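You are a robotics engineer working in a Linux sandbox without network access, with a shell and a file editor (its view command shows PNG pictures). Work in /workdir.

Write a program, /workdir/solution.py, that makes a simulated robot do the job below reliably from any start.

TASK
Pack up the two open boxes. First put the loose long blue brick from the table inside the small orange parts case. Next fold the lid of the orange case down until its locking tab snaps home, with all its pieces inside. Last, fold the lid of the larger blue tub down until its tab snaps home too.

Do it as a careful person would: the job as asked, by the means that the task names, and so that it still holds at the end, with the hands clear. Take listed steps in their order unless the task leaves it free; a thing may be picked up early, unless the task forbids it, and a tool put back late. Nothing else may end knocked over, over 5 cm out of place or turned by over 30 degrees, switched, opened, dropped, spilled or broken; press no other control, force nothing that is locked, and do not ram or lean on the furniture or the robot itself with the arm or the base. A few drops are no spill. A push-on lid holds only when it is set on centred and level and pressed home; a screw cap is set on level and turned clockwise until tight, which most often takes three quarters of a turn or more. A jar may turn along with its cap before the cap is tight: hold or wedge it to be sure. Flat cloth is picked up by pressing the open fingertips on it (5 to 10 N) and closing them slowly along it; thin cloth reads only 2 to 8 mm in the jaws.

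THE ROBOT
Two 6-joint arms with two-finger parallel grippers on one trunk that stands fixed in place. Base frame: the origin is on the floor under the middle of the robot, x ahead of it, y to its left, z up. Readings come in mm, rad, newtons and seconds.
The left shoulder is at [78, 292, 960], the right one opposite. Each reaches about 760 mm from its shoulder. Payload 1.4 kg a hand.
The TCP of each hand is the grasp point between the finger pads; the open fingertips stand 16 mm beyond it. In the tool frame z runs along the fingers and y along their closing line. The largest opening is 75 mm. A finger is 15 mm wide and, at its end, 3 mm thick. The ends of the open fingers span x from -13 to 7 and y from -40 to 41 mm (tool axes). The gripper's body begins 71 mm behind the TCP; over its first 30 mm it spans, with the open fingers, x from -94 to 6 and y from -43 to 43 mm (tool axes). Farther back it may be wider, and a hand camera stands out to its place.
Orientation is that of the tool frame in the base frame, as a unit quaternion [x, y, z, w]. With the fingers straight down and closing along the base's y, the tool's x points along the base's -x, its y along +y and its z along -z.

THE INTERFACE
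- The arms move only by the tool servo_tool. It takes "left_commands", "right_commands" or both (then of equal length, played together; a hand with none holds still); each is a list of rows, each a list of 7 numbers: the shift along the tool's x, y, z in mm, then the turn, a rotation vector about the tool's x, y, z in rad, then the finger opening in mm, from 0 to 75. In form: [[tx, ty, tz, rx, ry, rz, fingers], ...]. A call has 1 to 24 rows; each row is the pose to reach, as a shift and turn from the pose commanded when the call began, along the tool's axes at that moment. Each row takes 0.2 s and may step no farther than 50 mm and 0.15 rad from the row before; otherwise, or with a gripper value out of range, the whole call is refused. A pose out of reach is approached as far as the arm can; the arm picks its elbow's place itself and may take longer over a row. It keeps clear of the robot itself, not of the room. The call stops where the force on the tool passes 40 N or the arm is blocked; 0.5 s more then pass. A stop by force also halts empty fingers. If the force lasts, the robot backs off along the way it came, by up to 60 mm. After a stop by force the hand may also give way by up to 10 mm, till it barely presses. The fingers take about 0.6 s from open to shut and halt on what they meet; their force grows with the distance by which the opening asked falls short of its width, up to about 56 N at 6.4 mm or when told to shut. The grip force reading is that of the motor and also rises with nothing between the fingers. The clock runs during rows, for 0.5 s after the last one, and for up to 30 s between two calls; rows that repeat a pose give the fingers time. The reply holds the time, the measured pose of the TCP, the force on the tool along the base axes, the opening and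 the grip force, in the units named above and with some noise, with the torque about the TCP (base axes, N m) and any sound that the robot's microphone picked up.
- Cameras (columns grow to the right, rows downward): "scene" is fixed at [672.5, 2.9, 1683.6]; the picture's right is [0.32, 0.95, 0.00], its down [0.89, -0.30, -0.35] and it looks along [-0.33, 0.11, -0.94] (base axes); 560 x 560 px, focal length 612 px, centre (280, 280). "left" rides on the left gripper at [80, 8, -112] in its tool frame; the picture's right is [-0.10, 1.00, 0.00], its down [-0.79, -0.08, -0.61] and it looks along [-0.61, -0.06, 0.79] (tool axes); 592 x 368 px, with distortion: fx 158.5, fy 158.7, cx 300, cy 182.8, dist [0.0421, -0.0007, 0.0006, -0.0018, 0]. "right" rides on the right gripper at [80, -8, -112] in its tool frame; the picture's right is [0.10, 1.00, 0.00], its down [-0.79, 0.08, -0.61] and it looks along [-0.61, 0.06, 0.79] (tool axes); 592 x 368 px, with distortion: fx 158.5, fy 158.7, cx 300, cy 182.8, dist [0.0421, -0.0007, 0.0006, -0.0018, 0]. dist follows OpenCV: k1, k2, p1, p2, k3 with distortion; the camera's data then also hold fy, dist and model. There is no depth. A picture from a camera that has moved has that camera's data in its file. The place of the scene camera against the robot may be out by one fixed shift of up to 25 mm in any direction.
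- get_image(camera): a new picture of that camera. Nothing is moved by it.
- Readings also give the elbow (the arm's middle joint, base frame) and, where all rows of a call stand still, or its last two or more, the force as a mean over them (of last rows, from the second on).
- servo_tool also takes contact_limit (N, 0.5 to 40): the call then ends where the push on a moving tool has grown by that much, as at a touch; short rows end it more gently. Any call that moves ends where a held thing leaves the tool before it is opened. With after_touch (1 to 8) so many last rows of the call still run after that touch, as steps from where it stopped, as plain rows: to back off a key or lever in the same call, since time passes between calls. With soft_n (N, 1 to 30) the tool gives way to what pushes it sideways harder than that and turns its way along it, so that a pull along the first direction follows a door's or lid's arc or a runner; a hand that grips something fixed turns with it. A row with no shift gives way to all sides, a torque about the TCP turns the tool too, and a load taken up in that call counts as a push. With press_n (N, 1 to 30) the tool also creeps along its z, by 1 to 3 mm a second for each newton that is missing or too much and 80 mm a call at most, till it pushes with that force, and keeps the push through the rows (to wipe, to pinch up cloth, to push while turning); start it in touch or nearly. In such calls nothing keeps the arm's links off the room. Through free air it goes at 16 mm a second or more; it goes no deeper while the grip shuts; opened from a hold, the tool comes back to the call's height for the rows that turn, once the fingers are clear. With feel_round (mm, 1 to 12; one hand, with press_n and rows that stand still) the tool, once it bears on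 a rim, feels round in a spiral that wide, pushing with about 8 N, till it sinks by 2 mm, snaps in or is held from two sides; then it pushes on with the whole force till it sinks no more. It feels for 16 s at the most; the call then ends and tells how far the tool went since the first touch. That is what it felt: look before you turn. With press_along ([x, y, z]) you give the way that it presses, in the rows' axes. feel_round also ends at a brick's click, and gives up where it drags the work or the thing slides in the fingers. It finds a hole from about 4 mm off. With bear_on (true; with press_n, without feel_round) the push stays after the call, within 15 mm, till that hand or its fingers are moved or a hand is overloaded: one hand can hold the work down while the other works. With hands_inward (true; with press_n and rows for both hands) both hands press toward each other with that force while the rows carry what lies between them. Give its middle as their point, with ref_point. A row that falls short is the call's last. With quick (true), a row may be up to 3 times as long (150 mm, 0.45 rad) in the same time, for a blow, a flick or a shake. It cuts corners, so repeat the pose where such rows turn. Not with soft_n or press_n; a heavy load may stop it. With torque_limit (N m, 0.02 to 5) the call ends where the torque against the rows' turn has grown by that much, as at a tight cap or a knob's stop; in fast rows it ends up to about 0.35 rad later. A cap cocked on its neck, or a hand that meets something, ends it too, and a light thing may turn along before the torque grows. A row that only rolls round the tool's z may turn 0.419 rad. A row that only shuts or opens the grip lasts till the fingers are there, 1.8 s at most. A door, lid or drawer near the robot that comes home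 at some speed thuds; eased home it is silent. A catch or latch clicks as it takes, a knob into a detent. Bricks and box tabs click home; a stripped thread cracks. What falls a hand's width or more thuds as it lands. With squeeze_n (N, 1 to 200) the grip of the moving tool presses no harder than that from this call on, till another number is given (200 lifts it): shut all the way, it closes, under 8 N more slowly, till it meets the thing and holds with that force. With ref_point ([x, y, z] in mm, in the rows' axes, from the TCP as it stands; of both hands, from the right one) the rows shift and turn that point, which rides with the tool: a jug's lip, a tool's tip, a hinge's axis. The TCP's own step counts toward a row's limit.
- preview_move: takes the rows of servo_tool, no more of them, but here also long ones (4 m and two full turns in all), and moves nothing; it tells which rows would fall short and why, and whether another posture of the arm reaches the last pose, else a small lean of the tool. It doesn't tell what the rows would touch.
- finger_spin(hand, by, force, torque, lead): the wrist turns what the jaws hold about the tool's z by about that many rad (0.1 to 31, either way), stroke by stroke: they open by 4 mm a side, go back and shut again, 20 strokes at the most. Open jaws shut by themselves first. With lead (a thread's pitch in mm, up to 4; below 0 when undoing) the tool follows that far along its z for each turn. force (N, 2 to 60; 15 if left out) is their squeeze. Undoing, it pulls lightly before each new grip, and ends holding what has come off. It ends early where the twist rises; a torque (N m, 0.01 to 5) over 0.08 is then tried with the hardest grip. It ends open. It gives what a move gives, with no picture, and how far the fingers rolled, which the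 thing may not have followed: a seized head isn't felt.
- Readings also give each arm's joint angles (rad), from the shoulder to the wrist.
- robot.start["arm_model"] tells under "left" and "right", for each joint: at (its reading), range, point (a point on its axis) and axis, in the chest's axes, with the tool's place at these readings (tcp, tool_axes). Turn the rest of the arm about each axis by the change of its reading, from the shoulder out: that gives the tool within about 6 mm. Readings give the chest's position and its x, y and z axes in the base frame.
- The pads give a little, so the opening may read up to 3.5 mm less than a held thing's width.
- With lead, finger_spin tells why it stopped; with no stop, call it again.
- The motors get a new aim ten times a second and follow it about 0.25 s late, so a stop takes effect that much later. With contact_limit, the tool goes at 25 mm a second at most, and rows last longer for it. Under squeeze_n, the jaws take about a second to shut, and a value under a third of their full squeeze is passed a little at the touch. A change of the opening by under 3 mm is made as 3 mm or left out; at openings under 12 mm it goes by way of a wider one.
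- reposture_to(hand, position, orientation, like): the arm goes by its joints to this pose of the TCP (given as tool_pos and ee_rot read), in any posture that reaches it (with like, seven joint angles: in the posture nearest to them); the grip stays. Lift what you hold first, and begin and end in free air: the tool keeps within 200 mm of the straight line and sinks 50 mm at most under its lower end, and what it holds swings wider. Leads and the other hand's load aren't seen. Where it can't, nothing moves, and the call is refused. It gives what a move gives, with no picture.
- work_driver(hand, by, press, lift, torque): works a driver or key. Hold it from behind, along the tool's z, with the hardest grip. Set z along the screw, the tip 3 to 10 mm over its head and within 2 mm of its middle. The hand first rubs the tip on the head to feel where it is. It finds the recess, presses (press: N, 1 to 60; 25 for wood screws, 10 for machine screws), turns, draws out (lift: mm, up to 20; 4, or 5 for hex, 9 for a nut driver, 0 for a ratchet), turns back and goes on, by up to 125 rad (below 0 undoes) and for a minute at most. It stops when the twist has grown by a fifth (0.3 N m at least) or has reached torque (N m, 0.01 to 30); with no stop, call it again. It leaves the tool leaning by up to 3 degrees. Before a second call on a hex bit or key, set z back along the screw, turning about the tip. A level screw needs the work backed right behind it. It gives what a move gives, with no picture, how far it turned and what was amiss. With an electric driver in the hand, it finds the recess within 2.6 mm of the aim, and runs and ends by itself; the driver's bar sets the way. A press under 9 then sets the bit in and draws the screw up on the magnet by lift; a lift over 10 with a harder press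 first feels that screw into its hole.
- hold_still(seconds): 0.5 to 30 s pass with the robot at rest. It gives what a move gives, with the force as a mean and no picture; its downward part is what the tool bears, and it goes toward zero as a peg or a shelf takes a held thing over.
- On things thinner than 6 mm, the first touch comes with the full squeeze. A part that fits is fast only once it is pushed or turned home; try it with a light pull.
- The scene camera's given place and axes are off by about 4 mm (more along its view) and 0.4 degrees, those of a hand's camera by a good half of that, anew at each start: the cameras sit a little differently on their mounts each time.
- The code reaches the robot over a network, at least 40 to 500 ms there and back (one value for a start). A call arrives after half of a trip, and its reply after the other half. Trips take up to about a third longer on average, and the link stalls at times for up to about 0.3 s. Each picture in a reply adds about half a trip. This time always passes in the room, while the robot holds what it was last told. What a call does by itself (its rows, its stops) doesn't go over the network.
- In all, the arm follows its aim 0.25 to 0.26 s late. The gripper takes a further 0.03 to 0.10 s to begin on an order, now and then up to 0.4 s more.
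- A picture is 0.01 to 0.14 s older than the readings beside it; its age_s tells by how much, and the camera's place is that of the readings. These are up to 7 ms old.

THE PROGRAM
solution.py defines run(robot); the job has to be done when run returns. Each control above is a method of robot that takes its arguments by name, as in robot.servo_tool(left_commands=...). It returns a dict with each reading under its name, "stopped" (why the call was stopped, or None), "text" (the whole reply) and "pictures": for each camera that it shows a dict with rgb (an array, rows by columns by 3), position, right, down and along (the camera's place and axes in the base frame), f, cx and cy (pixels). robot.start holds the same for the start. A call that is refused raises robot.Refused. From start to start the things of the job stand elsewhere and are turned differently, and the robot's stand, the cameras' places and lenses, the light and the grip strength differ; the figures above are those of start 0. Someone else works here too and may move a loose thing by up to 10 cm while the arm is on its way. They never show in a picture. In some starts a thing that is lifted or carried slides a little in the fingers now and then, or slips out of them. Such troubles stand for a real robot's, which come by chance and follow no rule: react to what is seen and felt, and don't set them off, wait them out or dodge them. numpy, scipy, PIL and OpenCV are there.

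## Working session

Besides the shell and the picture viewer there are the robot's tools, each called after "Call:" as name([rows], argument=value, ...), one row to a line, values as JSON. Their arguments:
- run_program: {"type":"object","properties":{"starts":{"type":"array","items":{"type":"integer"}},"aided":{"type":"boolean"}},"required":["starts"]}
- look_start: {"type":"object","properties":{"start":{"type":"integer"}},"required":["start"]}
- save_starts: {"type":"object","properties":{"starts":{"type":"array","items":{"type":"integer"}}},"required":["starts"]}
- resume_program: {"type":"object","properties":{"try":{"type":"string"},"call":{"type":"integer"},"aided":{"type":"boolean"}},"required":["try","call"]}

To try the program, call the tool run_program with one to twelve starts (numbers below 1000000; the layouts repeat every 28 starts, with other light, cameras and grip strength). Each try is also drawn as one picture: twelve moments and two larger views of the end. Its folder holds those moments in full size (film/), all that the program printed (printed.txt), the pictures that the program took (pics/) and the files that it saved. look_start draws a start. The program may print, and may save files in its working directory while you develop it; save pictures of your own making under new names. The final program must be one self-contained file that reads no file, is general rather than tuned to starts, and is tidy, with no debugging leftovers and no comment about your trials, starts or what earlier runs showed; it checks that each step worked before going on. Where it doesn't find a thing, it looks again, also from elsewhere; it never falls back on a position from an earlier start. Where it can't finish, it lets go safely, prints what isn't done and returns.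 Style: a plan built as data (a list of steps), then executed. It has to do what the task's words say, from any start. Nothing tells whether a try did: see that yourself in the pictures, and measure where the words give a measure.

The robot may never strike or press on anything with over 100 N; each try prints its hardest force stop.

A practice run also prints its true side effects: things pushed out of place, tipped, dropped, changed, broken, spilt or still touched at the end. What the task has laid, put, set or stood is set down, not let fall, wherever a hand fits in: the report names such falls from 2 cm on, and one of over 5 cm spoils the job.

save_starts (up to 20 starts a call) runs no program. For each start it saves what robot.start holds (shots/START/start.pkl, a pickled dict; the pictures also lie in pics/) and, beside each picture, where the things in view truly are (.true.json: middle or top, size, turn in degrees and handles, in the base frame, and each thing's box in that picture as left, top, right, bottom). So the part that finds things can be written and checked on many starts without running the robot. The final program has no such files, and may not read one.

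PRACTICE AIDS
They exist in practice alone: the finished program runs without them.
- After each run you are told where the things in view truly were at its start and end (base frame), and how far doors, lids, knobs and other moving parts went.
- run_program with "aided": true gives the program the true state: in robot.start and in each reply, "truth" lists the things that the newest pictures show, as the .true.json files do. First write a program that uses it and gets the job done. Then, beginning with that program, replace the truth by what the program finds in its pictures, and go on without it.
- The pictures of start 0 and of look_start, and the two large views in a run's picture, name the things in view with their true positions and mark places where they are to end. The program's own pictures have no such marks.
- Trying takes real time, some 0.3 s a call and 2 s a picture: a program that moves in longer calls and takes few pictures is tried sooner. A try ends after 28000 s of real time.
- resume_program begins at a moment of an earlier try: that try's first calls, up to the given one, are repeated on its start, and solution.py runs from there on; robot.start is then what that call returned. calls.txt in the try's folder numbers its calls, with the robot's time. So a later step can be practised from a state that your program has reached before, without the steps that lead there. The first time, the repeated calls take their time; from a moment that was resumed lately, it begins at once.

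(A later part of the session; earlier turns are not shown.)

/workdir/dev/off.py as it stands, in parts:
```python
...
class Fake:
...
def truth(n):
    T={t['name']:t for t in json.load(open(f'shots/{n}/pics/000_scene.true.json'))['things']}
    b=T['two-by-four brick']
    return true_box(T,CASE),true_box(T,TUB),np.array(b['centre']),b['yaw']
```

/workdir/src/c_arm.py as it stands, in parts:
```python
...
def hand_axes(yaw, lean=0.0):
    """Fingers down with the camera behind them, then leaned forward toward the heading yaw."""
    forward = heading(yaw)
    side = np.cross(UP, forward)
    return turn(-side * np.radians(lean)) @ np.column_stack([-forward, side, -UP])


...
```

```bash
cd /workdir; cat src/c_arm.py; cat dev/off.py; cat dev/base.py; cat dev/e2.py
```

```text
# ---------------------------------------------------------------- the arms

JOINTS = [0, 1, 3, 4, 5, 6]
STIFFNESS = np.array([80.0, 80.0, 80.0, 20.0, 10.0, 10.0])
TIP = np.array([-3.0, 0.0, 16.0])
FINGER_BALLS = np.array([(-3, 1, 11, 6), (-5, 3, -2, 9), (-8, 6, -16, 12), (-13, 9, -34, 17), (-18, 13, -56, 21)])
HAND_BALLS = np.array([(x, y, -86, 25) for x in (-15, -45, -76) for y in (-28, 28)]
                      + [(-44, 0, -125, 34), (-44, 0, -166, 36), (15, 0, -135, 14), (48, 0, -132, 14), (87, 0, -125, 24)])


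def hand_axes(yaw, lean=0.0):
    """Fingers down with the camera behind them, then leaned forward toward the heading yaw."""
    forward = heading(yaw)
    side = np.cross(UP, forward)
    return turn(-side * np.radians(lean)) @ np.column_stack([-forward, side, -UP])


def tip_at(R, point):
    return R, np.asarray(point, float) - R @ TIP


def angle_about(axis, a, b):
    return np.arctan2(axis @ np.cross(a, b), a @ b - (a @ axis) * (b @ axis))


class Chain:
    """Kinematics of one arm: a yaw joint, three parallel joints and a two-joint wrist."""

    def __init__(self, model, chest):
        self.rest = np.array(model["at"])[JOINTS]
        self.limits = np.array(model["range"])[JOINTS]
        self.points = np.array(model["point"])[JOINTS] + chest
        self.axes = np.array([unit(a) for a in np.array(model["axis"])[JOINTS]])
        self.tcp = np.array(model["tcp"]) + chest
        self.tool = Rotation.from_matrix(np.array(model["tool_axes"]).T).as_matrix()
        self.wrist = self.points[5] + self.axes[5] * (self.axes[5] @ (self.points[4] - self.points[5]))

    def frames(self, q):
        """The tool's pose, and each joint's axis and a point on it."""
        R, shift, axes, points = np.eye(3), np.zeros(3), [], []
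        for axis, point, angle in zip(self.axes, self.points, q - self.rest):
            axes.append(R @ axis)
            points.append(R @ point + shift)
            R = R @ turn(axis * angle)
            shift = points[-1] - R @ point
        return R @ self.tool, R @ self.tcp + shift, np.array(axes), np.array(points)

    def pose(self, q):
        return self.frames(q)[:2]

    def solve(self, R, p, margin=0.08):
        """The joint angles for a tool pose, or None where it is too near the limits of reach."""
        a, c = self.axes, self.points
        whole = R @ self.tool.T
        wrist = p + whole @ (self.wrist - self.tcp)
        yaw = angle_about(a[0], np.cross(a[1], UP), wrist - c[0])
        back = turn(-a[0] * yaw)
        whole, wrist = back @ whole, back @ (wrist - c[0]) + c[0]
        spindle = whole @ a[5]
        sense = a[1] @ np.cross(a[4], a[5])
        swing = np.sign(sense) * (np.arcsin(np.clip(a[1] @ spindle, -1, 1)) - np.arcsin(a[1] @ a[5]))
        pitch = angle_about(a[1], a[5], spindle)
        roll = a[5] @ rotvec(turn(-a[4] * swing) @ turn(-a[1] * pitch) @ whole)
        span = wrist - turn(a[1] * pitch) @ (self.wrist - c[3]) - c[1]
        upper, fore = c[2] - c[1], c[3] - c[2]
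        cosine = (span @ span - upper @ upper - fore @ fore) / (2 * np.linalg.norm(upper) * np.linalg.norm(fore))
        if abs(cosine) > np.cos(4 * margin):
            return None
        elbow = np.arccos(cosine) - angle_about(a[1], upper, fore)
        shoulder = angle_about(a[1], upper + turn(a[1] * elbow) @ fore, span)
        q = self.rest + [yaw, shoulder, elbow, pitch - shoulder - elbow, swing, roll]
        q = wrap(q, 2 * np.pi)
        return q if np.all((q > self.limits[:, 0] + margin) & (q < self.limits[:, 1] - margin)) else None

    def strain(self, q):
        """Zero for an easy posture, about one at the limits."""
        slack = np.minimum(q - self.limits[:, 0], self.limits[:, 1] - q) - [0, 0, 0.5, 0, 0, 0]
        return np.sum(np.clip(1 - slack / 0.35, 0, None) ** 2)

    def yielding(self, q, force):
        """How far the joints must be driven past a contact for the tip to push with this force."""
        R, p, axes, points = self.frames(q)
        return np.cross(axes, p + R @ TIP - points) @ force / 1000 / STIFFNESS

    def balls(self, q, opening):
        """Centres and radii of balls that cover the arm; those of the fingers come first."""
        R, p, axes, points = self.frames(q)
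        fingers = [(x, s * (opening / 2 + y), z, r) for x, y, z, r in FINGER_BALLS for s in (-1, 1)]
        hand = np.vstack([fingers, HAND_BALLS])
        wrist = p + R @ self.tool.T @ (self.wrist - self.tcp)
        out = unit(points[4] - wrist)
        links = [wrist + 68 * out, (wrist + points[3]) / 2 + 48 * out]
        links += list(np.linspace(points[3], points[2], 6))
        return np.vstack([hand[:, :3] @ R.T + p, links]), np.r_[hand[:, 3], np.full(len(links), 43.0)]


class Obstacles:
    """A set of blocks, each given as (centre, axes, half sizes)."""

    def __init__(self, blocks):
        self.centres, self.axes, self.halves = (np.array(part, float) for part in zip(*blocks))

    def gaps(self, centres, radii):
        """For each ball, its distance from the nearest block."""
        local = np.abs(np.einsum("bki,kij->bkj", centres[:, None] - self.centres, self.axes)) - self.halves
        distance = np.linalg.norm(np.maximum(local, 0), axis=2) + np.minimum(local.max(axis=2), 0)
        return distance.min(axis=1) - radii


def wall_blocks(box):
    (a, b), h = box.half, box.height / 2
    walls = [((x, 0), (1.5, b)) for x in ((-a, 0, a) if box.divided else (-a, a))] + [((0, y), (a, 1.5)) for y in (-b, b)]
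    return [(box.world([*place, h]), box.axes, (*half, h)) for place, half in walls]


def lid_blocks(box):
    axes, length = box.lid_axes(box.lid), box.lid_length
    return [(box.on_lid([0, length / 2, 0], box.lid), axes, (box.half[0], length / 2, 2)),
            (box.on_lid([0, length + 6, -5], box.lid), axes, (20, 7, 8))]


def lamp_block(case):
    """The space over the table beyond the case, where the desk lamp's shade hangs."""
    beyond = case.axes[:, 1] * np.sign(case.axes[:, 1] @ heading(-45))
    return case.centre + 160 * beyond + 420 * UP, case.axes, (110, 90, 140)


class Arm:
    """One arm. Poses are those of the true hand among the things; error tells how they differ from readings."""

    def __init__(self, robot, side):
        self.robot, self.side, self.reply = robot, side, robot.start
        self.chain = Chain(robot.start["arm_model"][side], np.array(robot.start["chest position"]))
        self.error = self.lead = (np.eye(3), np.zeros(3))
        self.commanded = self.goal = self.reading
        self.opening = 75.0
        self.heard = ""

    @property
    def reading(self):
        return Rotation.from_quat(self.reply[self.side + "_ee_rot"]).as_matrix(), np.array(self.reply[self.side + "_tool_pos"])

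    @property
    def pose(self):
        R, p = self.reading
        return self.error[0] @ R, p + self.error[1]

    @property
    def joints(self):
        return np.array(self.reply[self.side + "_joint angles"])[JOINTS]

    @property
    def width(self):
        return self.reply[self.side + "_opening"]

    @property
    def tip(self):
        R, p = self.pose
        return p + R @ TIP

    def as_read(self, pose):
        return self.error[0].T @ pose[0], pose[1] - self.error[1]

    def solve(self, pose, margin=0.08):
        return self.chain.solve(*self.as_read(pose), margin)

    def gaps(self, q, obstacles, opening):
        centres, radii = self.chain.balls(q, opening)
        return obstacles.gaps(centres + self.error[1], radii)

    def send(self, poses):
        """Command these poses, one a row. False if the arm was stopped or fell short."""
        for first in range(0, len(poses), 24):
            part = poses[first:first + 24]
            R0, p0 = self.commanded
            rows = [[*map(float, R0.T @ (p - p0)), *map(float, rotvec(R0.T @ R)), self.opening] for R, p in part]
            self.reply = self.robot.servo_tool(**{self.side + "_commands": rows})
            self.heard += self.reply["text"]
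            self.commanded = part[-1]
            if self.reply["stopped"] or "out of reach" in self.reply["text"]:
                self.commanded = self.goal = self.reading
                self.lead = (np.eye(3), np.zeros(3))
                return False
        return True

    def drive(self, poses, step):
        """Go through poses as read, in rows of at most step mm."""
        rows = [self.commanded]
        for R, p in poses:
            R, p = self.lead[0] @ R, p + self.lead[1]
            R0, p0 = rows[-1]
            spin = rotvec(R0.T @ R)
            count = int(max(np.linalg.norm(p - p0) / step, np.linalg.norm(spin) / min(0.005 * step, 0.14))) + 1
            rows += [(R0 @ turn(spin * t), p0 + (p - p0) * t) for t in np.arange(1, count + 1) / count]
        self.goal = poses[-1]
        return self.send(rows[1:])

    def move(self, *poses, step=15.0):
        return self.drive([self.as_read(pose) for pose in poses], step)

    def settle(self, tolerance=2.5, rounds=4):
        """Lead the command until the soft joints have really arrived."""
        for _ in range(rounds):
            R, p = self.reading
            miss, twist = self.goal[1] - p, rotvec(self.goal[0] @ R.T)
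            if np.linalg.norm(miss) < tolerance and np.linalg.norm(twist) < 0.03:
                break
            lead = self.lead[1] + 0.8 * miss
            if np.linalg.norm(lead) > 35:
                return False
            self.lead = (turn(0.6 * twist) @ self.lead[0], lead)
            if not self.drive([self.goal], 15.0):
                return False
        return True

    def grip(self, opening):
        self.opening = float(opening)
        return self.send([self.commanded] * 3)

    def route(self, goal, obstacles):
        """Joint postures that lead to the goal posture clear of the obstacles."""
        start = self.joints
        nodes = [start, goal]
        for R, p in (self.chain.pose(start), self.chain.pose(goal)):
            inward = unit((self.chain.points[0] - p) * [1, 1, 0])
            spots = [p + up * UP + back * inward for up, back in grid([0, 50, 110], [0, 70, 160])[1:]]
            nodes += [q for q in (self.chain.solve(R, spot) for spot in spots) if q is not None]
        nodes += [np.array([yaw, 0.25, 1.6, 1.1, np.pi / 2, 0.0]) for yaw in (start[0], goal[0])]
        allowed = min(25.0, *(self.gaps(q, obstacles, self.opening).min() for q in (start, goal))) - 4
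        costs = np.array([[0.05 + np.linalg.norm((a - b) * [1, 1, 0.7, 0.5, 0.4, 0.3]) for a in nodes] for b in nodes])
        checked = {}
        while True:
            previous = dijkstra(costs, indices=1, return_predecessors=True)[1]
            path = [0]
            while path[-1] != 1:
                path.append(previous[path[-1]])
            legs = [tuple(sorted(leg)) for leg in zip(path, path[1:])]
            if all(leg in checked for leg in legs):
                break
            for i, j in set(legs) - set(checked):
                way = np.linspace(nodes[i], nodes[j], int(costs[i, j] / 0.04) + 3)
                gaps = np.array([self.gaps(q, obstacles, self.opening).min() for q in way])
                checked[i, j] = gaps.min()
                crowding = np.mean(np.clip(1 - gaps / 30, 0, None) ** 2)
                costs[i, j] = costs[j, i] = costs[i, j] * (1 + 8 * crowding) + max(allowed - gaps.min(), 0)
        if min(checked[leg] for leg in legs) < min(allowed, 5):
            raise Failed(f"the {self.side} arm finds no free way")
        return [nodes[i] for i in path]

    def travel(self, pose, obstacles):
        goal = self.solve(pose, 0.03)
        if goal is None:
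            raise Failed(f"the {self.side} arm cannot reach that far")
        self.lead = (np.eye(3), np.zeros(3))
        for _ in range(3):
            nodes, poses = self.route(goal, obstacles), []
            for a, b in zip(nodes, nodes[1:]):
                poses += [self.chain.pose(q) for q in np.linspace(a, b, int(np.abs(b - a).max() / 0.07) + 2)[1:]]
            if self.drive(poses, 36.0):
                return
            if self.reply["stopped"]:
                break
        raise Failed(f"the {self.side} arm was stopped on its way")

    def choose(self, options, obstacles, opening, touching=0, wanted=25.0):
        """The best of the options (cost, poses): within reach, and clear but for the first touching balls."""
        best, lowest = None, np.inf
        for cost, poses in sorted(options, key=lambda option: option[0]):
            if cost >= lowest:
                break
            postures = [self.solve(pose) for pose in poses]
            if any(q is None for q in postures):
                continue
            gap = min(self.gaps(q, obstacles, opening)[touching:].min() for q in postures)
            cost += max(map(self.chain.strain, postures)) + 3 * max(1 - gap / wanted, 0) ** 2
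            if gap > 0 and cost < lowest:
                best, lowest = poses, cost
        return best

import sys,time,json,pickle,glob
exec(''.join(open(f).read() for f in sorted(glob.glob('src/*.py'))))
np.set_printoptions(precision=2,suppress=True,linewidth=200)
class Fake:
    def __init__(s,n): s.start=pickle.load(open(f'shots/{n}/start.pkl','rb'))
def true_box(T,B):
    n='parts case' if B.divided else 'spares tub'; L=T['lid of the '+n]
    yaw=T[n]['yaw'] if n in T else bearing(L['axis'])+180
    b=replace(B,centre=np.zeros(3),yaw=yaw,lid=L['now'])
    return replace(b,centre=(np.array(L['pivot'])-b.on_lid([0,0,0],0))*[1,1,0]+TABLE*UP)
def truth(n):
    T={t['name']:t for t in json.load(open(f'shots/{n}/pics/000_scene.true.json'))['things']}
    b=T['two-by-four brick']
    return true_box(T,CASE),true_box(T,TUB),np.array(b['centre']),b['yaw']
import numpy as np, cv2, pickle, time
from scipy.spatial.transform import Rotation as Rot
UP=np.array([0,0,1.])
def unit(v):
    v=np.asarray(v,float); return v/np.linalg.norm(v)
def rv(v): return Rot.from_rotvec(v).as_matrix()
def logR(R): return Rot.from_matrix(R).as_rotvec()
def hd(a): return np.array([np.cos(np.radians(a)),np.sin(np.radians(a)),0])
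def tool(yaw,tilt=0,az=None):
    """fingers down, tool -x at heading yaw; then leaned by tilt toward heading az"""
    az=yaw if az is None else az
    x=-hd(yaw); z=-UP; R=np.c_[x,np.cross(z,x),z]
    return rv(np.cross(-UP,hd(az))*np.radians(tilt))@R
class Kin:
    def __init__(s,start,side):
        m=start['arm_model'][side]; k=[0,1,3,4,5,6]; c=np.array(start['chest position'])
        s.at=np.array(m['at'])[k]; s.rng=np.array(m['range'])[k]; s.pt=np.array(m['point'])[k]+c
        s.ax=np.array([unit(a) for a in np.array(m['axis'])[k]]); s.p=np.array(m['tcp'])+c
        s.R=Rot.from_matrix(np.array(m['tool_axes']).T).as_matrix()
    def fk(s,q):
        R=np.eye(3); t=np.zeros(3); A=[];P=[]
        for a,p,d in zip(s.ax,s.pt,q-s.at):
            A.append(R@a); P.append(R@p+t)
            Q=cv2.Rodrigues(a*d)[0]; t=t+R@(p-Q@p); R=R@Q
        return R@s.R,R@s.p+t,np.array(A),np.array(P)
    def ik(s,R,p,q=None):
        q=s.at.copy() if q is None else q.copy()
        for i in range(80):
            Rc,pc,A,P=s.fk(q)
            e=np.r_[(p-pc)/200,cv2.Rodrigues(R@Rc.T)[0].ravel()]
            n=np.linalg.norm(e)
            if n<1e-3: break
            J=np.r_[np.cross(A,pc-P).T/200,A.T]
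            d=J.T@np.linalg.solve(J@J.T+1e-3*np.eye(6),e)
            q=np.clip(q+d*min(1,0.3/np.abs(d).max()),s.rng[:,0],s.rng[:,1])
        return q,n
class Arm:
    def __init__(s,robot,side,log):
        s.rb=robot; s.side=side; s.last=robot.start; s.log=log
        s.R,s.p=s.pose(); s.open=75.; s.kin=Kin(robot.start,side)
    def pose(s,r=None):
        r=r or s.last
        return Rot.from_quat(r[s.side+'_ee_rot']).as_matrix(),np.array(r[s.side+'_tool_pos'])
    def go(s,way,opening=None,step=30,turn=0.1,hold=0,tag='',**kw):
        if opening is not None: s.open=opening
        poses=[];R0,p0=s.R,s.p
        for R,p in way:
            w=logR(R0.T@R); n=max(1,int(np.ceil(max(np.linalg.norm(p-p0)/step,np.linalg.norm(w)/turn))))
            poses+=[(R0@rv(w*i/n),p0+(p-p0)*i/n) for i in range(1,n+1)]; R0,p0=R,p
        poses+=[(R0,p0)]*hold
        while poses:
            part,poses=poses[:24],poses[24:]
            rows=[[*map(float,s.R.T@(p-s.p)),*map(float,logR(s.R.T@R)),float(s.open)] for R,p in part]
            r=s.last=s.rb.servo_tool(**{s.side+'_commands':rows},**kw)
            s.R,s.p=part[-1]
            s.note(tag)
            if r['stopped'] or 'out of reach' in r['text']:
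                s.R,s.p=s.pose(); break
        return r
    def note(s,tag):
        r=s.last; R,p=s.pose()
        s.log.append((tag,s.side,s.R,s.p,r))
        ex=[l for l in r['text'].split('\n') if not l.startswith(('left_','right_','time_s','chest','left joints','right joints'))]
        print(f"[{tag}] t={r['time_s']} cmd={np.round(s.p,1)} d={np.round(p-s.p,1)} dr={np.round(np.degrees(logR(R@s.R.T)),1)} F={r[s.side+'_force']} op={r[s.side+'_opening']} g={r[s.side+'_gripper_force']} q={np.round(r[s.side+'_joint angles'],2)} {ex}")
    def snap(s,cam,tag=''):
        r=s.rb.get_image(camera=cam); s.log.append((tag,'pic',cam,None,r)); return r
def things(r):
    return {t['name']:t for t in r['truth']} if isinstance(r['truth'],list) else {t['name']:t for t in r['truth']['things']}
TIP=np.array([-3,0,16.])
def at(R,p): return (R,np.array(p,float)-R@TIP)
def lidstate(A,name):
    r=A.snap('scene'); T=things(r); print('   LID',T.get('lid of the '+name,{}).get('now'),T.get(name,{}).get('centre'),T.get(name,{}).get('yaw'),T.get(name,{}).get('tilt'))
def fold(A,T,name,L,uoff,R1,R2):
    lid=T['lid of the '+name]; piv=np.array(lid['pivot']); yaw=T[name]['yaw']
    u=hd(yaw); v=-hd(yaw+90)
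    if u[0]<0: u=-u
    def P(th,r,off,uo):
        t=np.radians(th); return piv+u*uo+r*(np.cos(t)*v+np.sin(t)*UP)+off*(-np.sin(t)*v+np.cos(t)*UP)
    r=L-25
    top=P(115,r,30,uoff); top[2]=piv[2]+L+30
    A.go([at(R1,top)],opening=0,tag='over'); A.snap(A.side)
    A.go([at(R1,P(115,r,30,uoff))],tag='behind'); A.snap(A.side); lidstate(A,name)
    for th in (105,95,85,70,50,30,10):
        f=np.clip((90-th)/80,0,1); R=R1@rv(logR(R1.T@R2)*f)
        A.go([at(R,P(th,r,6,uoff*(1-f)))],step=10,tag=f'th{th}'); lidstate(A,name)
    A.snap(A.side)
    A.go([at(R2,P(0,L-12,25,0))],step=10,tag='overtab'); A.snap(A.side)
    for d in (5,-5,-15,-25,-40,-55,-70):
        rr=A.go([at(R2,P(0,L-12,d,0))],step=5,hold=2,tag=f'press{d}'); lidstate(A,name)
        if 'click' in rr['text'] or rr['stopped']: break
    A.snap(A.side)
    A.go([at(R2,P(0,L-12,60,0))],step=15,tag='up'); A.snap(A.side); lidstate(A,name)
def run(robot):
    log=[]
    try:
        T=things(robot.start)
        R=Arm(robot,'right',log); L=Arm(robot,'left',log)
        L.go([(tool(0),np.array([300,400,1030.]))],tag='Lpark')
        fold(R,T,'parts case',113,-40,tool(20,45),tool(20,15))
        R.go([(tool(10,0),np.array([300,-250,1000.]))],tag='park')
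        L.go([(tool(0,30),np.array([480,200,1030.]))],tag='tub')
        fold(L,T,'spares tub',153,-70,tool(0,45),tool(0,10))
        L.go([(tool(0),np.array([300,400,1030.]))],tag='Lpark')
    finally:
        pickle.dump(log,open('log.pkl','wb'))
```

View /workdir/start0/pics/000_scene.png

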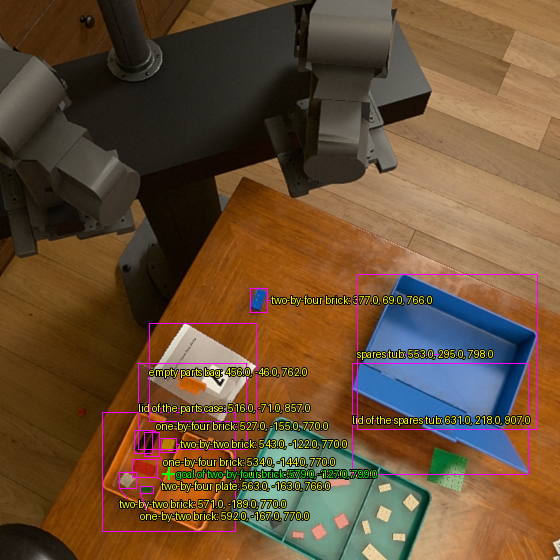

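```bash
cd /workdir; ls -R runs/004_start4 | head -80; cat runs/004_start4/printed.txt | cut -c1-260 | head -70; cat shots/0/pics/000_scene.true.json
```

```text
runs/004_start4:
calls.txt
film
film.png
log.pkl
pics
printed.txt
solution.py

runs/004_start4/film:
00_0s.png
01_9s.png
02_12s.png
03_20s.png
04_25s.png
05_30s.png
06_41s.png
07_46s.png
08_51s.png
09_58s.png
10_63s.png
11_70s.png

runs/004_start4/pics:
000_left.json
000_left.png
000_right.json
000_right.png
000_scene.json
000_scene.png
004_right.json
004_right.png
006_right.json
006_right.png
007_scene.json
007_scene.png
009_scene.json
009_scene.png
011_scene.json
011_scene.png
013_scene.json
013_scene.png
015_scene.json
015_scene.png
017_scene.json
017_scene.png
019_scene.json
019_scene.png
021_scene.json
021_scene.png
022_right.json
022_right.png
024_right.json
024_right.png
026_scene.json
026_scene.png
028_scene.json
028_scene.png
030_scene.json
030_scene.png
032_scene.json
032_scene.png
034_scene.json
034_scene.png
036_scene.json
036_scene.png
038_scene.json
038_scene.png
039_right.json
039_right.png
041_right.json
041_right.png
042_scene.json
042_scene.png
047_left.json
047_left.png
049_left.json
049_left.png
050_scene.json
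050_scene.png
[Lpark] t=2.4 cmd=[ 300.  400. 1030.] d=[-0.4  2.5 -0.1] dr=[ 0.6 -0.2  0. ] F=[-0.7, -1.9, -1.1] op=75.0 g=0.0 q=[-0.34  0.12  0.    1.49  1.52  1.58 -0.34] []
[over] t=6.0 cmd=[ 652.4 -276.8  954.2] d=[-3.7 -1.1  6.8] dr=[-0.1  0.1 -0.3] F=[-15.9, 0.4, -4.2] op=0.0 g=42.9 q=[-0.01  0.78  0.    0.97  0.64  1.32 -0.26] []
[behind] t=7.3 cmd=[ 652.4 -276.8  878.3] d=[12.9 -0.2 30.9] dr=[-0.1 -4.5 -0.3] F=[1.7, -1.4, 4.0] op=0.0 g=43.4 q=[-0.01  0.8   0.    1.18  0.33  1.32 -0.26] ['the right forearm leant on something, up to 5 N']
   LID 115.0 [588.0, -172.0, 782.0] -124.0 0
[th105] t=8.9 cmd=[ 622.7 -256.7  894.6] d=[ 9.1 -3.8  6.7] dr=[-0.2 -1.9 -0.1] F=[7.0, -0.8, 1.2] op=0.0 g=42.1 q=[ 0.02  0.7   0.    1.37  0.28  1.35 -0.24] ['the right forearm leant on something, up to 11 N']
   LID 115.0 [575.0, -151.0, 782.0] -132.0 0
[th95] t=10.0 cmd=[ 610.3 -248.4  898.3] d=[ 5.9 -3.4  2.5] dr=[-0.4 -0.8 -0.1] F=[7.1, -1.1, 2.4] op=0.0 g=42.9 q=[ 0.04  0.65  0.    1.44  0.28  1.36 -0.22] []
   LID 115.0 [572.0, -138.0, 782.0] -138.0 0
[th85] t=11.1 cmd=[ 599.3 -237.6  899.8] d=[ 6.7 -4.1  0.3] dr=[-0.2 -1.3 -0.2] F=[-4.0, -1.0, -1.3] op=0.0 g=42.8 q=[ 0.07  0.62  0.    1.47  0.3   1.38 -0.21] []
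   LID 114.9 [569.0, -126.0, 782.0] -142.0 0
[th70] t=12.4 cmd=[ 585.6 -218.3  897.6] d=[ 0.1 -3.4  3.4] dr=[ 0.1 -0.7  0.1] F=[-3.6, -1.6, -1.0] op=0.0 g=42.7 q=[ 0.12  0.62  0.    1.41  0.45  1.43 -0.18] []
   LID 110.3 [568.0, -111.0, 782.0] -150.0 0
[th50] t=14.0 cmd=[ 569.8 -194.1  885.6] d=[ 0.1 -0.6  4.8] dr=[ 0.2 -0.8 -0.1] F=[-10.7, -1.9, -0.5] op=0.0 g=43.7 q=[ 0.19  0.69  0.    1.3   0.62  1.49 -0.14] []
   LID 89.2 [568.0, -111.0, 782.0] -150.0 0
[th30] t=15.5 cmd=[ 559.4 -173.4  864.8] d=[ 0.6 -1.1  4.9] dr=[ 0.4 -0.6  0. ] F=[-10.9, -3.1, -1.9] op=0.0 g=43.5 q=[ 0.24  0.81  0.    1.13  0.8   1.53 -0.1 ] []
   LID 74.2 [568.0, -111.0, 782.0] -150.0 0
[th10] t=17.0 cmd=[ 556.4 -157.5  837.9] d=[ 2.1 -0.9  5.4] dr=[ 0.4 -0.9  0.1] F=[-5.1, -2.4, -0.4] op=0.0 g=43.5 q=[ 0.28  1.    0.    0.87  0.99  1.55 -0.07] []
   LID 32.2 [568.0, -111.0, 782.0] -150.0 0
[overtab] t=18.2 cmd=[ 543.7 -148.9  841.7] d=[ -3.4  -1.9 -11. ] dr=[-0.1  1.4  0.2] F=[6.1, 0.6, -1.2] op=0.0 g=43.5 q=[ 0.3   0.98  0.    0.96  0.97  1.55 -0.05] []
[press5] t=20.1 cmd=[ 543.7 -148.9  821.7] d=[-0.4 -1.1  0.6] dr=[0.2 0.3 0.3] F=[9.3, 2.4, 1.8] op=0.0 g=43.4 q=[ 0.3   0.98  0.    1.    0.9   1.55 -0.05] []
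   LID 2.5 [568.0, -111.0, 782.0] -150.0 0
[press-5] t=21.6 cmd=[ 543.7 -148.9  811.7] d=[-0.4 -1.  10.1] dr=[0.4 0.  0.3] F=[9.7, 2.5, 4.3] op=0.0 g=42.3 q=[ 0.3   0.97  0.    1.02  0.89  1.55 -0.05] []
   LID 2.4 [568.0, -111.0, 782.0] -150.0 0
[press-15] t=23.1 cmd=[ 543.7 -148.9  801.7] d=[-0.2 -1.1 19.4] dr=[ 0.4 -0.3  0.3] F=[7.4, 1.8, 8.3] op=0.0 g=43.5 q=[ 0.3   0.96  0.    1.03  0.88  1.55 -0.05] []
   LID 2.3 [568.0, -111.0, 782.0] -150.0 0
[press-25] t=24.6 cmd=[ 543.7 -148.9  791.7] d=[-0.4 -0.8 28.9] dr=[ 0.5 -0.6  0.3] F=[5.9, 1.0, 10.7] op=0.0 g=43.4 q=[ 0.3   0.96  0.    1.04  0.87  1.55 -0.05] []
   LID 2.3 [569.0, -111.0, 782.0] -150.0 0
[press-40] t=26.3 cmd=[ 543.7 -148.9  776.7] d=[ 0.  -0.5 42.8] dr=[ 0.5 -0.9  0.3] F=[1.6, -0.2, 14.5] op=0.0 g=43.8 q=[ 0.3   0.96  0.    1.06  0.85  1.55 -0.05] []
   LID 2.1 [569.0, -111.0, 782.0] -150.0 0
[press-55] t=28.0 cmd=[ 543.7 -148.9  761.7] d=[13.9  3.6 57.3] dr=[ 1.5 -4.1  0.3] F=[-3.3, -1.3, 16.6] op=0.0 g=43.0 q=[ 0.3   0.96  0.    1.06  0.78  1.55 -0.05] []
   LID 2.2 [584.0, -106.0, 782.0] -149.0 0
[press-70] t=29.7 cmd=[ 543.7 -148.9  746.7] d=[14.   3.6 71.3] dr=[ 1.6 -4.3  0.3] F=[-3.3, -1.8, 21.3] op=0.0 g=43.3 q=[ 0.3   0.96  0.    1.06  0.78  1.55 -0.05] []
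   LID 1.9 [584.0, -106.0, 782.0] -149.0 0
[up] t=32.3 cmd=[ 543.7 -148.9  876.7] d=[-2.8 -1.7 -9.5] dr=[-0.   0.8  0.2] F=[0.9, 0.9, -2.4] op=0.0 g=43.1 q=[ 0.3   0.95  0.    0.87  1.07  1.55 -0.05] []
   LID 2.6 [579.0, -108.0, 782.0] -150.0 0
[park] t=35.1 cmd=[ 300. -250. 1000.] d=[1.8 0.2 0.6] dr=[ 0.3 -0.4  0.2] F=[5.4, 1.9, 2.6] op=0.0 g=43.2 q=[0.2  0.06 0.   1.68 1.39 1.57 0.02] []
[tub] t=37.5 cmd=[ 480.  200. 1030.] d=[-2.8  2.   0.5] dr=[-0.2  0.2 -0.2] F=[0.8, 0.2, -0.5] op=75.0 g=0.1 q=[0.26 0.32 0.   1.29 1.03 1.69 0.22] []
[over] t=39.5 cmd=[ 636.5  100.  1026.2] d=[-21.9  16.5  14.4] dr=[-1.1  0.1 -0.3] F=[-5.8, 2.7, -0.8] op=0.0 g=39.5 q=[0.37 0.95 0.   0.32 1.12 1.81 0.27] ["left hand out of reach, approached as far as the arm can: row 7 (row 7: the arm can't take that pose f
[behind] t=41.0 cmd=[636.5 100.  946.5] d=[ -7.    2.2 -40.3] dr=[1.8 4.5 0.2] F=[15.7, -5.4, 0.4] op=0.0 g=39.4 q=[0.39 0.97 0.   0.8  0.71 1.84 0.29] []
   LID 115.0 [597.0, 251.0, 816.0] -135.0 15
[th105] t=42.8 cmd=[606.6 130.  965.3] d=[ -4.1   0.  -21.1] dr=[1.2 2.7 0.6] F=[8.5, -3.8, 1.4] op=0.0 g=39.6 q=[0.36 0.73 0.   1.1  0.62 1.83 0.27] []
   LID 115.0 [591.0, 244.0, 798.0] -130.0 0
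[th95] t=44.2 cmd=[591.2 145.4 970.2] d=[ -5.2  -1.3 -19.7] dr=[1.3 2.7 0.8] F=[-0.3, -0.2, -0.3] op=0.0 g=39.5 q=[0.34 0.63 0.   1.24 0.57 1.82 0.26] []
   LID 115.0 [591.0, 244.0, 798.0] -130.0 0
[th85] t=45.6 cmd=[578.9 164.3 971.7] d=[ -2.3  -2.7 -18.1] dr=[1.3 2.2 0.2] F=[6.2, -2.5, 2.5] op=0.0 g=39.7 q=[0.31 0.58 0.   1.28 0.6  1.79 0.23] []
   LID 115.0 [591.0, 244.0, 798.0] -130.0 0
[th70] t=47.1 cmd=[566.  196.8 967.5] d=[ -4.1  -0.5 -14.9] dr=[1.4 2.1 0.2] F=[-1.1, -0.3, -1.5] op=0.0 g=39.5 q=[0.24 0.58 0.   1.25 0.74 1.72 0.19] []
   LID 115.0 [591.0, 244.0, 798.0] -130.0 0
[th50] t=48.8 cmd=[552.3 237.2 948.7] d=[-4.2 -0.3 -6.2] dr=[1.2 1.5 0.4] F=[-0.6, -0.7, -0.6] op=0.0 g=39.2 q=[0.15 0.63 0.   1.16 0.9  1.66 0.13] []
   LID 115.0 [591.0, 244.0, 798.0] -130.0 0
[th30] t=50.5 cmd=[545.4 270.9 917.4] d=[-5.6 -1.1 -6.1] dr=[1.2 1.4 0.5] F=[-7.9, 0.1, -1.8] op=0.0 g=38.9 q=[0.07 0.74 0.   1.07 1.03 1.61 0.07] []
   LID 115.0 [591.0, 244.0, 798.0] -130.0 0
[th10] t=52.3 cmd=[547.9 295.4 877.4] d=[-6.   1.1 -2.8] dr=[1.3 0.9 0.6] F=[-8.7, -0.6, -0.4] op=0.0 g=38.8 q=[0.02 0.96 0.   0.83 1.2  1.6  0.02] []
   LID 115.0 [591.0, 244.0, 798.0] -130.0 0
[overtab] t=53.5 cmd=[536.6 306.7 874.2] d=[ -8.7   0.2 -14.9] dr=[1.3 2.9 0.5] F=[8.4, 0.0, -0.2] op=0.0 g=39.6 q=[-0.01  0.92  0.    0.96  1.14  1.6  -0.  ] []
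[press5] t=55.4 cmd=[536.6 306.7 854.2] d=[ -9.4   2.1 -12.6] dr=[1.3 2.4 0.5] F=[5.8, 0.0, 0.1] op=0.0 g=39.0 q=[-0.01  0.92  0.    1.03  1.06  1.6  -0.  ] []
   LID 115.0 [591.0, 244.0, 798.0] -130.0 0
[press-5] t=56.9 cmd=[536.6 306.7 844.2] d=[-9.2  2.2 -7.8] dr=[1.3 2.4 0.5] F=[10.7, -1.2, 2.4] op=0.0 g=39.4 q=[-0.01  0.92  0.    1.05  1.04  1.6  -0.  ] []
   LID 115.0 [591.0, 244.0, 798.0] -130.0 0
[press-15] t=58.4 cmd=[536.6 306.7 834.2] d=[-9.6  3.1  0.3] dr=[1.3 1.9 0.5] F=[5.9, -0.3, 3.2] op=0.0 g=39.8 q=[-0.01  0.91  0.    1.08  1.01  1.6  -0.01] []
   LID 115.0 [591.0, 244.0, 798.0] -130.0 0
[press-25] t=59.9 cmd=[536.6 306.7 824.2] d=[-9.9  2.9  9. ] dr=[1.3 1.4 0.5] F=[4.8, -0.5, 5.9] op=0.0 g=39.2 q=[-0.01  0.9   0.    1.1   0.99  1.6  -0.01] []
   LID 115.0 [591.0, 244.0, 798.0] -130.0 0
[press-40] t=61.6 cmd=[536.6 306.7 809.2] d=[-10.1   3.7  21.9] dr=[1.5 1.2 0.5] F=[6.3, 0.0, 12.1] op=0.0 g=39.0 q=[-0.01  0.89  0.    1.12  0.98  1.6  -0.01] []
   LID 115.0 [591.0, 244.0, 798.0] -130.0 0
[press-55] t=63.3 cmd=[536.6 306.7 794.2] d=[-9.9  4.5 35.5] dr=[1.5 0.9 0.5] F=[2.5, -0.2, 15.8] op=0.0 g=39.7 q=[-0.01  0.89  0.    1.13  0.96  1.6  -0.01] []
   LID 115.0 [591.0, 244.0, 798.0] -130.0 0
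[press-70] t=65.0 cmd=[536.6 306.7 779.2] d=[-9.8  4.8 48.9] dr=[1.5 0.6 0.5] F=[-2.2, 0.0, 19.7] op=0.0 g=38.4 q=[-0.02  0.89  0.    1.14  0.95  1.6  -0.01] []
   LID 115.0 [591.0, 244.0, 798.0] -130.0 0
[up] t=67.6 cmd=[536.6 306.7 909.2] d=[-4.7  2.1 -2.7] dr=[1.5 1.2 0.2] F=[-11.3, 0.6, -2.7] op=0.0 g=39.0 q=[-0.01  0.91  0.    0.79  1.29  1.6  -0.01] []
{"time_s": 0.0, "things": [{"name": "two-by-four brick", "centre": [377.0, 69.0, 766.0], "size": [32.0, 16.0, 11.0], "yaw": 141.0, "tilt": 0, "foot_top_z": [760.0, 771.0], "box": [250, 288, 267, 312]}, {"name": "parts case", "centre": [577.0, -125.0, 782.0], "size": [150.0, 118.0, 44.0], "yaw": 48.0, "tilt": 0, "foot_top_z": [760.0, 804.0], "box": [102, 412, 235, 531]}, {"name": "lid of the parts case", "centre": [516.0, -71.0, 857.0], "moves": "turns", "axis": [-0.66, -0.75, 0.0], "pivot": [536.0, -88.0, 802.0], "now": 115.0, "shut_open": [0.0, 115.0], "box": [138, 363, 246, 449]}, {"name": "lid of the spares tub", "centre": [631.0, 218.0, 907.0], "moves": "turns", "axis": [0.71, 0.71, 0.0], "pivot": [607.0, 242.0, 834.0], "now": 115.0, "shut_open": [0.0, 115.0], "box": [352, 363, 528, 474]}, {"name": "empty parts bag", "centre": [456.0, -46.0, 762.0], "corners": [[536.0, -40.0, 763.0], [474.0, 32.0, 761.0], [375.0, -51.0, 761.0], [440.0, -126.0, 760.0]], "top_z": 769.0, "own_corners": [[375.0, -51.0, 761.0], [440.0, -126.0, 760.0], [536.0, -40.0, 763.0], [474.0, 32.0, 761.0]], "lies_open": 1.0, "box": [149, 323, 256, 421]}, {"name": "one-by-four brick", "centre": [527.0, -155.0, 770.0], "size": [32.0, 8.0, 11.0], "yaw": 132.0, "tilt": 0, "foot_top_z": [764.0, 775.0], "box": [134, 430, 152, 453]}, {"name": "one-by-four brick", "centre": [534.0, -144.0, 770.0], "size": [32.0, 8.0, 11.0], "yaw": 140.0, "tilt": 0, "foot_top_z":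 [764.0, 775.0], "box": [144, 432, 159, 456]}, {"name": "two-by-two brick", "centre": [543.0, -122.0, 770.0], "size": [16.0, 16.0, 11.0], "yaw": 63.0, "tilt": 0, "foot_top_z": [764.0, 775.0], "box": [161, 438, 176, 452]}, {"name": "spares tub", "centre": [553.0, 295.0, 798.0], "size": [210.0, 158.0, 76.0], "yaw": -135.0, "tilt": 0, "foot_top_z": [760.0, 836.0], "box": [357, 274, 537, 429]}, {"name": "two-by-four plate", "centre": [563.0, -163.0, 766.0], "size": [32.0, 16.0, 5.0], "yaw": 53.0, "tilt": 0, "foot_top_z": [764.0, 769.0], "box": [132, 459, 157, 477]}, {"name": "two-by-two brick", "centre": [571.0, -189.0, 770.0], "size": [16.0, 16.0, 11.0], "yaw": 128.0, "tilt": 0, "foot_top_z": [764.0, 775.0], "box": [119, 472, 136, 488]}, {"name": "one-by-two brick", "centre": [592.0, -167.0, 770.0], "size": [16.0, 8.0, 11.0], "yaw": 73.0, "tilt": 0, "foot_top_z": [764.0, 775.0], "box": [140, 486, 153, 493]}]}
```

View /workdir/runs/004_start4/film.png

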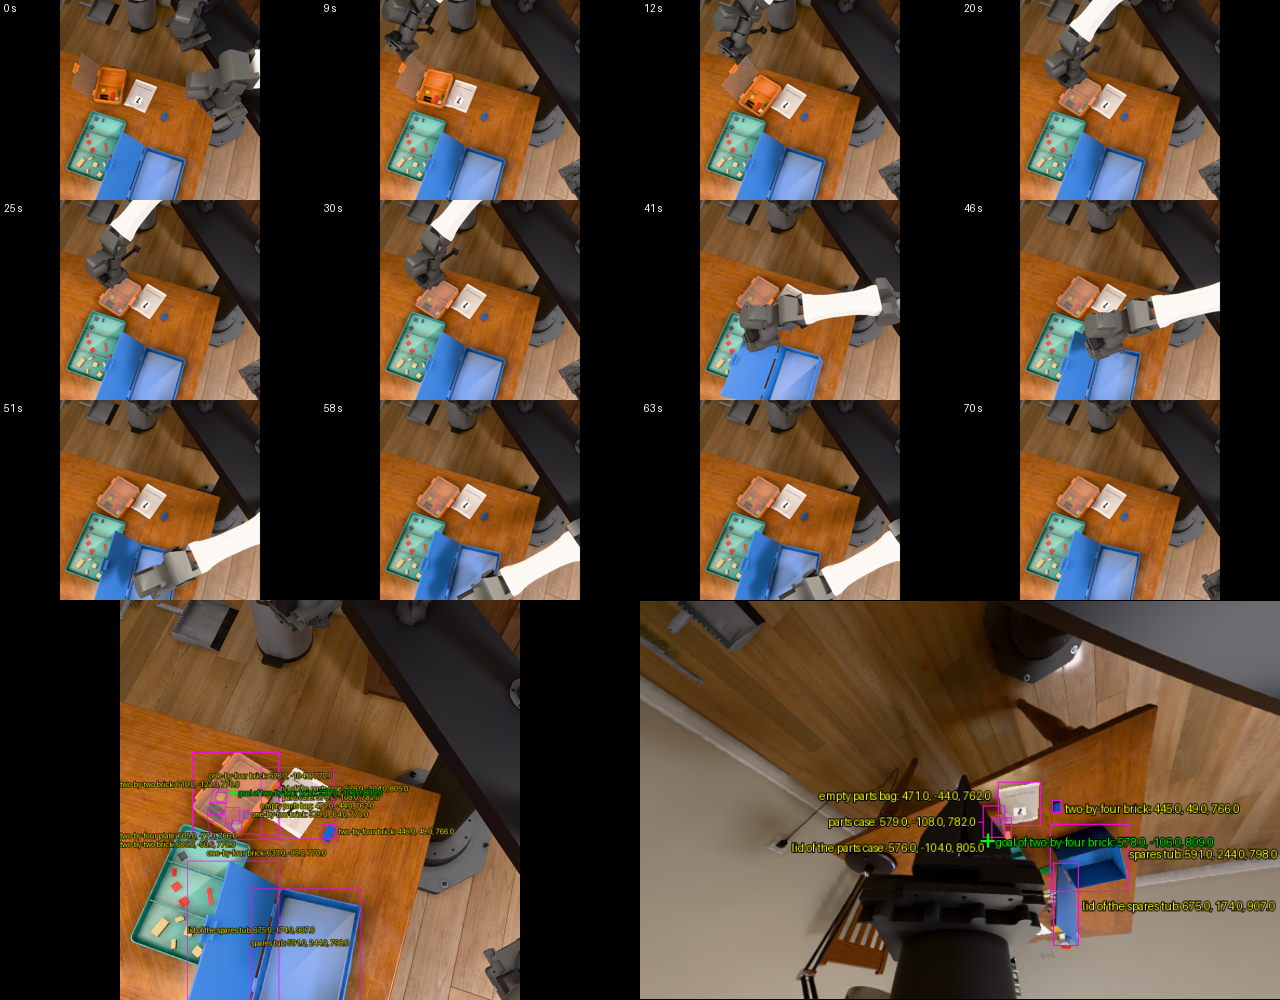

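```bash
cd /workdir; cat t.py; cat t_scene.py t_brick.py; cat dev/geo.py dev/mont.py; cat > /tmp/x.py <<'E'
exec(open('dev/off.py').read())
for n in range(28):
    c,t,b,y=truth(n); print(n,c.centre[:2],round(c.yaw),t.centre[:2],round(t.yaw),b[:2],y)
print(hand_axes(0,30))
print(Fake(0).start['arm_model']['right'])
E
python /tmp/x.py
```

```text
exec(open('dev/off.py').read())
table=(np.array([700,0,TABLE-50]),np.eye(3),(600,800,50))
def pinch(box,end,slant,r,th,depth=12):
    ax=box.lid_axes(th); u=ax[:,0]*-end; e=-ax[:,1]
    z=u*np.cos(np.radians(slant))-e*np.sin(np.radians(slant)); x=-(e*np.cos(np.radians(slant))+u*np.sin(np.radians(slant)))
    return np.column_stack([x,np.cross(z,x),z]),box.on_lid([end*(box.half[0]-depth),r,0],th)
def lampgap(A,q,tub,op=30):
    C,r=A.chain.balls(q,op); return (np.linalg.norm(C-(tub.centre*[1,1,0]+[124,-530,1105]),axis=1)-r-66).min()
for n in (0,2,3,4,5,6,8,10,12,14,15,16,18,19,21,26,27):
    case,tub,_,_=truth(n); A=Arm(Fake(n),'right'); o=f'{n:2d} {case.yaw:5.0f} '; box=case
    end=-np.sign(box.axes[:,0]@heading(45))
    for sl in(10,17,24,31,38):
        P=[pinch(box,end,sl,box.lid_length-22,th) for th in(115,100,85,70,60)]
        P=[(P[0][0],P[0][1]-45*P[0][0][:,2])]+P+[(P[-1][0],P[-1][1]-45*P[-1][0][:,2])]
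        lim=A.chain.limits; A.chain.limits=lim*0+[-9,9]; Q=[A.solve(p,0.03) for p in P]; A.chain.limits=lim
        if any(q is None for q in Q): o+=' | '+' '*24; continue
        Q=np.array(Q); S=np.minimum(Q-A.chain.limits[:,0],A.chain.limits[:,1]-Q); i,j=np.unravel_index(S.argmin(),S.shape)
        o+=f" | J{j+1}@{i} {S.min():5.2f} q={Q[i,j]:5.2f} L{min(lampgap(A,q,tub) for q in Q):3.0f}"
    print(o)
import sys,time,json,pickle,glob
exec(open('src/a_head.py').read()+open('src/b_see.py').read())
for s in sorted(int(f.split('/')[1]) for f in glob.glob('shots/*')):
    if len(sys.argv)>1 and s<int(sys.argv[1]): continue
    d=pickle.load(open(f'shots/{s}/start.pkl','rb')); v=View(d['pictures']['scene'])
    T={t['name']:t for t in json.load(open(f'shots/{s}/pics/000_scene.true.json'))['things']}
    t0=time.time(); o=f'{s:3d}'
    for B,n in((CASE,'parts case'),(TUB,'spares tub')):
        b,sh=find_box(v,B); L=T['lid of the '+n]; yaw=T[n]['yaw'] if n in T else -135; f=replace(b,yaw=b.yaw+180)
        lid=max(range(0,120,3),key=lambda a:lid_sign(v,replace(b,lid=a)))
        o+=f" | {np.round(b.on_lid([0,0,0],0)-L['pivot'])!s:16} {wrap(b.yaw-yaw):6.1f} sh={sh:.2f} lid {lid} {lid_sign(v,b):.2f}/{lid_sign(v,f):.2f}"+(f" kn {knuckle_sign(v,b):.2f}/{knuckle_sign(v,f):.2f}" if B.divided else '')
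    print(o,round(time.time()-t0,1))
exec(open('dev/off.py').read())
_f=fit_brick; seen=[]
def fit_brick(*a):
    r=_f(*a); seen.append(round(r[0],3)); return r
for n in sorted(int(f.split('/')[1]) for f in glob.glob('shots/*')):
    if len(sys.argv)>1 and n<int(sys.argv[1]): continue
    case,tub,c,yaw=truth(n); st=Fake(n).start; o=f'{n:3d}'
    for cam in('scene','left','right'):
        v=View(st['pictures'][cam]); seen.clear(); t=time.time()
        b=find_brick(v,lambda p:200<p[0]<760 and abs(p[1])<450)
        o+=' | '+(f'{np.round(b.centre-c)[:2]!s:12} {wrap(b.yaw-yaw,180):5.0f} {b.size[1]:.0f}' if b else 'none'.ljust(21))+f' {[float(x) for x in seen]!s:16} {time.time()-t:.1f}'
    print(o,np.round(find_tray(View(st['pictures']['scene']))[0][2]))
import numpy as np, cv2, json, pickle
from scipy.spatial.transform import Rotation as Rot
def rv(v): return Rot.from_rotvec(v).as_matrix()
def loadpic(f):
    p=json.load(open(f[:-4]+'.json')); p['rgb']=cv2.imread(f)[:,:,::-1].copy(); return p
def camR(p): return Rot.from_matrix(np.c_[p['right'],p['down'],p['along']]).as_matrix()
def proj(p,X,R=None,t=None):
    R=camR(p) if R is None else R; t=np.array(p['position']) if t is None else t
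    c=(np.atleast_2d(X)-t)@R
    z=np.maximum(c[:,2],1e-3); x=c[:,0]/z;y=c[:,1]/z
    if 'dist' in p:
        k1,k2,p1,p2,k3=p['dist']; r=np.minimum(x*x+y*y,9); g=1+k1*r+k2*r*r
        x,y=x*g+2*p1*x*y+p2*(r+2*x*x),y*g+p1*(r+2*y*y)+2*p2*x*y
    return np.c_[p['cx']+p['f']*x,p['cy']+p.get('fy',p['f'])*y]
def ray(p,uv):
    K=np.array([[p['f'],0,p['cx']],[0,p.get('fy',p['f']),p['cy']],[0,0,1]])
    n=cv2.undistortPointsIter(np.array(uv,float).reshape(-1,1,2),K,np.array(p.get('dist',[0]*5),float),None,None,(3,50,1e-9)).reshape(-1,2)
    d=np.c_[n,np.ones(len(n))]@camR(p).T
    return d/np.linalg.norm(d,axis=1)[:,None]
def rect(a,b,z): return [[(-a,-b,z),(a,-b,z)],[(a,-b,z),(a,b,z)],[(a,b,z),(-a,b,z)],[(-a,b,z),(-a,-b,z)]]
def boxsegs(a,b,h,piv,L,th=115):
    S=rect(a,b,h)+rect(a,b,0)
    e=np.array([0,-np.cos(np.radians(th)),np.sin(np.radians(th))]); P=np.array([0,piv[0],piv[1]]); X=np.array([a,0,0])
    S+=[[P-X,P-X+L*e],[P+X,P+X+L*e],[P-X+L*e,P+X+L*e]]
    return np.array(S,float)
def draw(im,p,S,k,col,R=None,t=None):
    for a,b in S:
        uv=(proj(p,np.linspace(a,b,12),R,t)+.5)*k-.5
        cv2.polylines(im,[np.round(uv*16).astype(np.int32)],False,col,1,cv2.LINE_AA,4)
def world(S,c,yaw): return S@rv([0,0,np.radians(yaw)]).T+[c[0],c[1],760]
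import sys,cv2,numpy as np
out=sys.argv[1]; cols=int(sys.argv[2]); k=float(sys.argv[3]); fs=sys.argv[4:]
ims=[cv2.resize(cv2.imread(f),None,fx=k,fy=k,interpolation=cv2.INTER_CUBIC if k>1 else cv2.INTER_AREA) for f in fs]
H=max(i.shape[0] for i in ims); W=max(i.shape[1] for i in ims)
rows=(len(ims)+cols-1)//cols; M=np.zeros((rows*H,cols*W,3),np.uint8)
for n,(i,f) in enumerate(zip(ims,fs)):
    cv2.putText(i,f.split('/')[-1][:-4],(5,15),0,.5,(0,255,255),1)
    M[n//cols*H:n//cols*H+i.shape[0],n%cols*W:n%cols*W+i.shape[1]]=i
cv2.imwrite(out,M,[cv2.IMWRITE_JPEG_QUALITY,92])
0 [ 579.1  -126.81] 48 [551.85 297.15] -135 [377.  69.] 141.0
1 [ 592.68 -160.09] -127 [586.85 262.15] -135 [327. 146.] 1.0
2 [ 561.49 -122.73] -125 [551.85 297.15] -135 [543.  89.] -145.0
3 [ 572.99 -148.99] -135 [551.85 297.15] -135 [367.  45.] -145.0
4 [ 585.92 -170.57] -124 [586.85 262.15] -135 [445.  49.] -143.0
5 [ 558.41 -193.36] -147 [586.85 261.15] 225 [423. 204.] 155.0
6 [ 572.23 -190.  ] 60 [586.85 262.15] -135 [316.  12.] 103.0
7 [ 572.99 -147.99] -135 [551.85 297.15] -135 [307.  99.] 53.0
8 [ 607.99 -183.99] -135 [586.85 261.15] -135 [477.  25.] 81.0
9 [ 607.99 -183.99] -135 [586.85 262.15] -135 [443. 137.] -152.0
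10 [ 607.99 -253.99] -135 [586.85 191.15] -135 [492. -32.] -125.0
11 [ 572.71 -119.28] -136 [551.85 297.15] -135 [317. 144.] -35.0
12 [ 571.29 -175.72] 44 [586.85 261.15] -135 [412. -40.] 133.0
13 [ 572.99 -148.99] -135 [551.85 297.15] -135 [436. 179.] 100.0
14 [ 600.5  -173.07] 39 [586.85 262.15] -135 [448.  30.] -54.0
15 [ 638.29 -213.72] 44 [621.85 226.15] 225 [450. 105.] -13.0
16 [ 542.99 -159.99] -135 [551.85 297.15] -135 [401. 179.] 119.0
17 [ 607.99 -183.99] -135 [586.85 262.15] -135 [448. 200.] 18.0
18 [ 556.08 -127.43] 56 [551.85 297.15] -135 [338.  38.] 118.0
19 [ 605.05 -230.77] 41 [586.85 191.15] -135 [549.  -2.] 87.0
20 [ 607.99 -253.99] -135 [586.85 191.15] 225 [398. 158.] -132.0
21 [ 576.27 -178.51] 35 [586.85 262.15] -135 [414.  33.] -4.0
22 [ 607.99 -183.99] -135 [586.85 262.15] -135 [374.  -2.] -151.0
23 [ 607.99 -183.99] -135 [586.85 262.15] -135 [442.   2.] -106.0
24 [ 607.99 -253.99] -135 [586.85 191.15] -135 [482. -40.] 143.0
25 [ 607.99 -253.99] -135 [586.85 191.15] -135 [468.   4.] 53.0
26 [ 536.99 -112.99] -135 [515.85 332.15] -135 [403. 208.] -116.0
27 [ 631.9  -200.19] -132 [621.85 226.15] 225 [426. 110.] 23.0
[[-0.87  0.    0.5 ]
 [ 0.    1.    0.  ]
 [-0.5   0.   -0.87]]
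{'at': [0.68609, 0.12427, 0.0, 1.53798, 1.46451, 1.56434, 0.68539], 'range': [[-2.58309, 3.01942], [-1.53589, 2.05949], [0.0, 0.0], [0.03491, 3.05433], [-1.53589, 1.53589], [0.03491, 3.10669], [-2.05949, 2.05949]], 'point': [[60.0, -300.0, -40.9], [75.5, -287.3, 0.0], [75.5, -287.3, 0.0], [100.8, -266.6, 262.0], [293.8, -108.5, 299.3], [325.2, -82.8, 225.9], [294.9, -107.3, 190.1]], 'axis': [[0.0, 0.0, 1.0], [-0.6336, 0.7737, 0.0], [0.0, 0.0, 0.0], [-0.6336, 0.7737, 0.0], [-0.6336, 0.7737, 0.0], [-0.7736, -0.6335, -0.0148], [0.0074, 0.0143, -0.9999]], 'slides': [False, False, False, False, False, False, False], 'tcp': [251.9, -105.5, 58.8], 'tool_axes': [[-1.0, -0.0007, -0.0074], [-0.0008, 0.9999, 0.0143], [0.0074, 0.0143, -0.9999]]}
```

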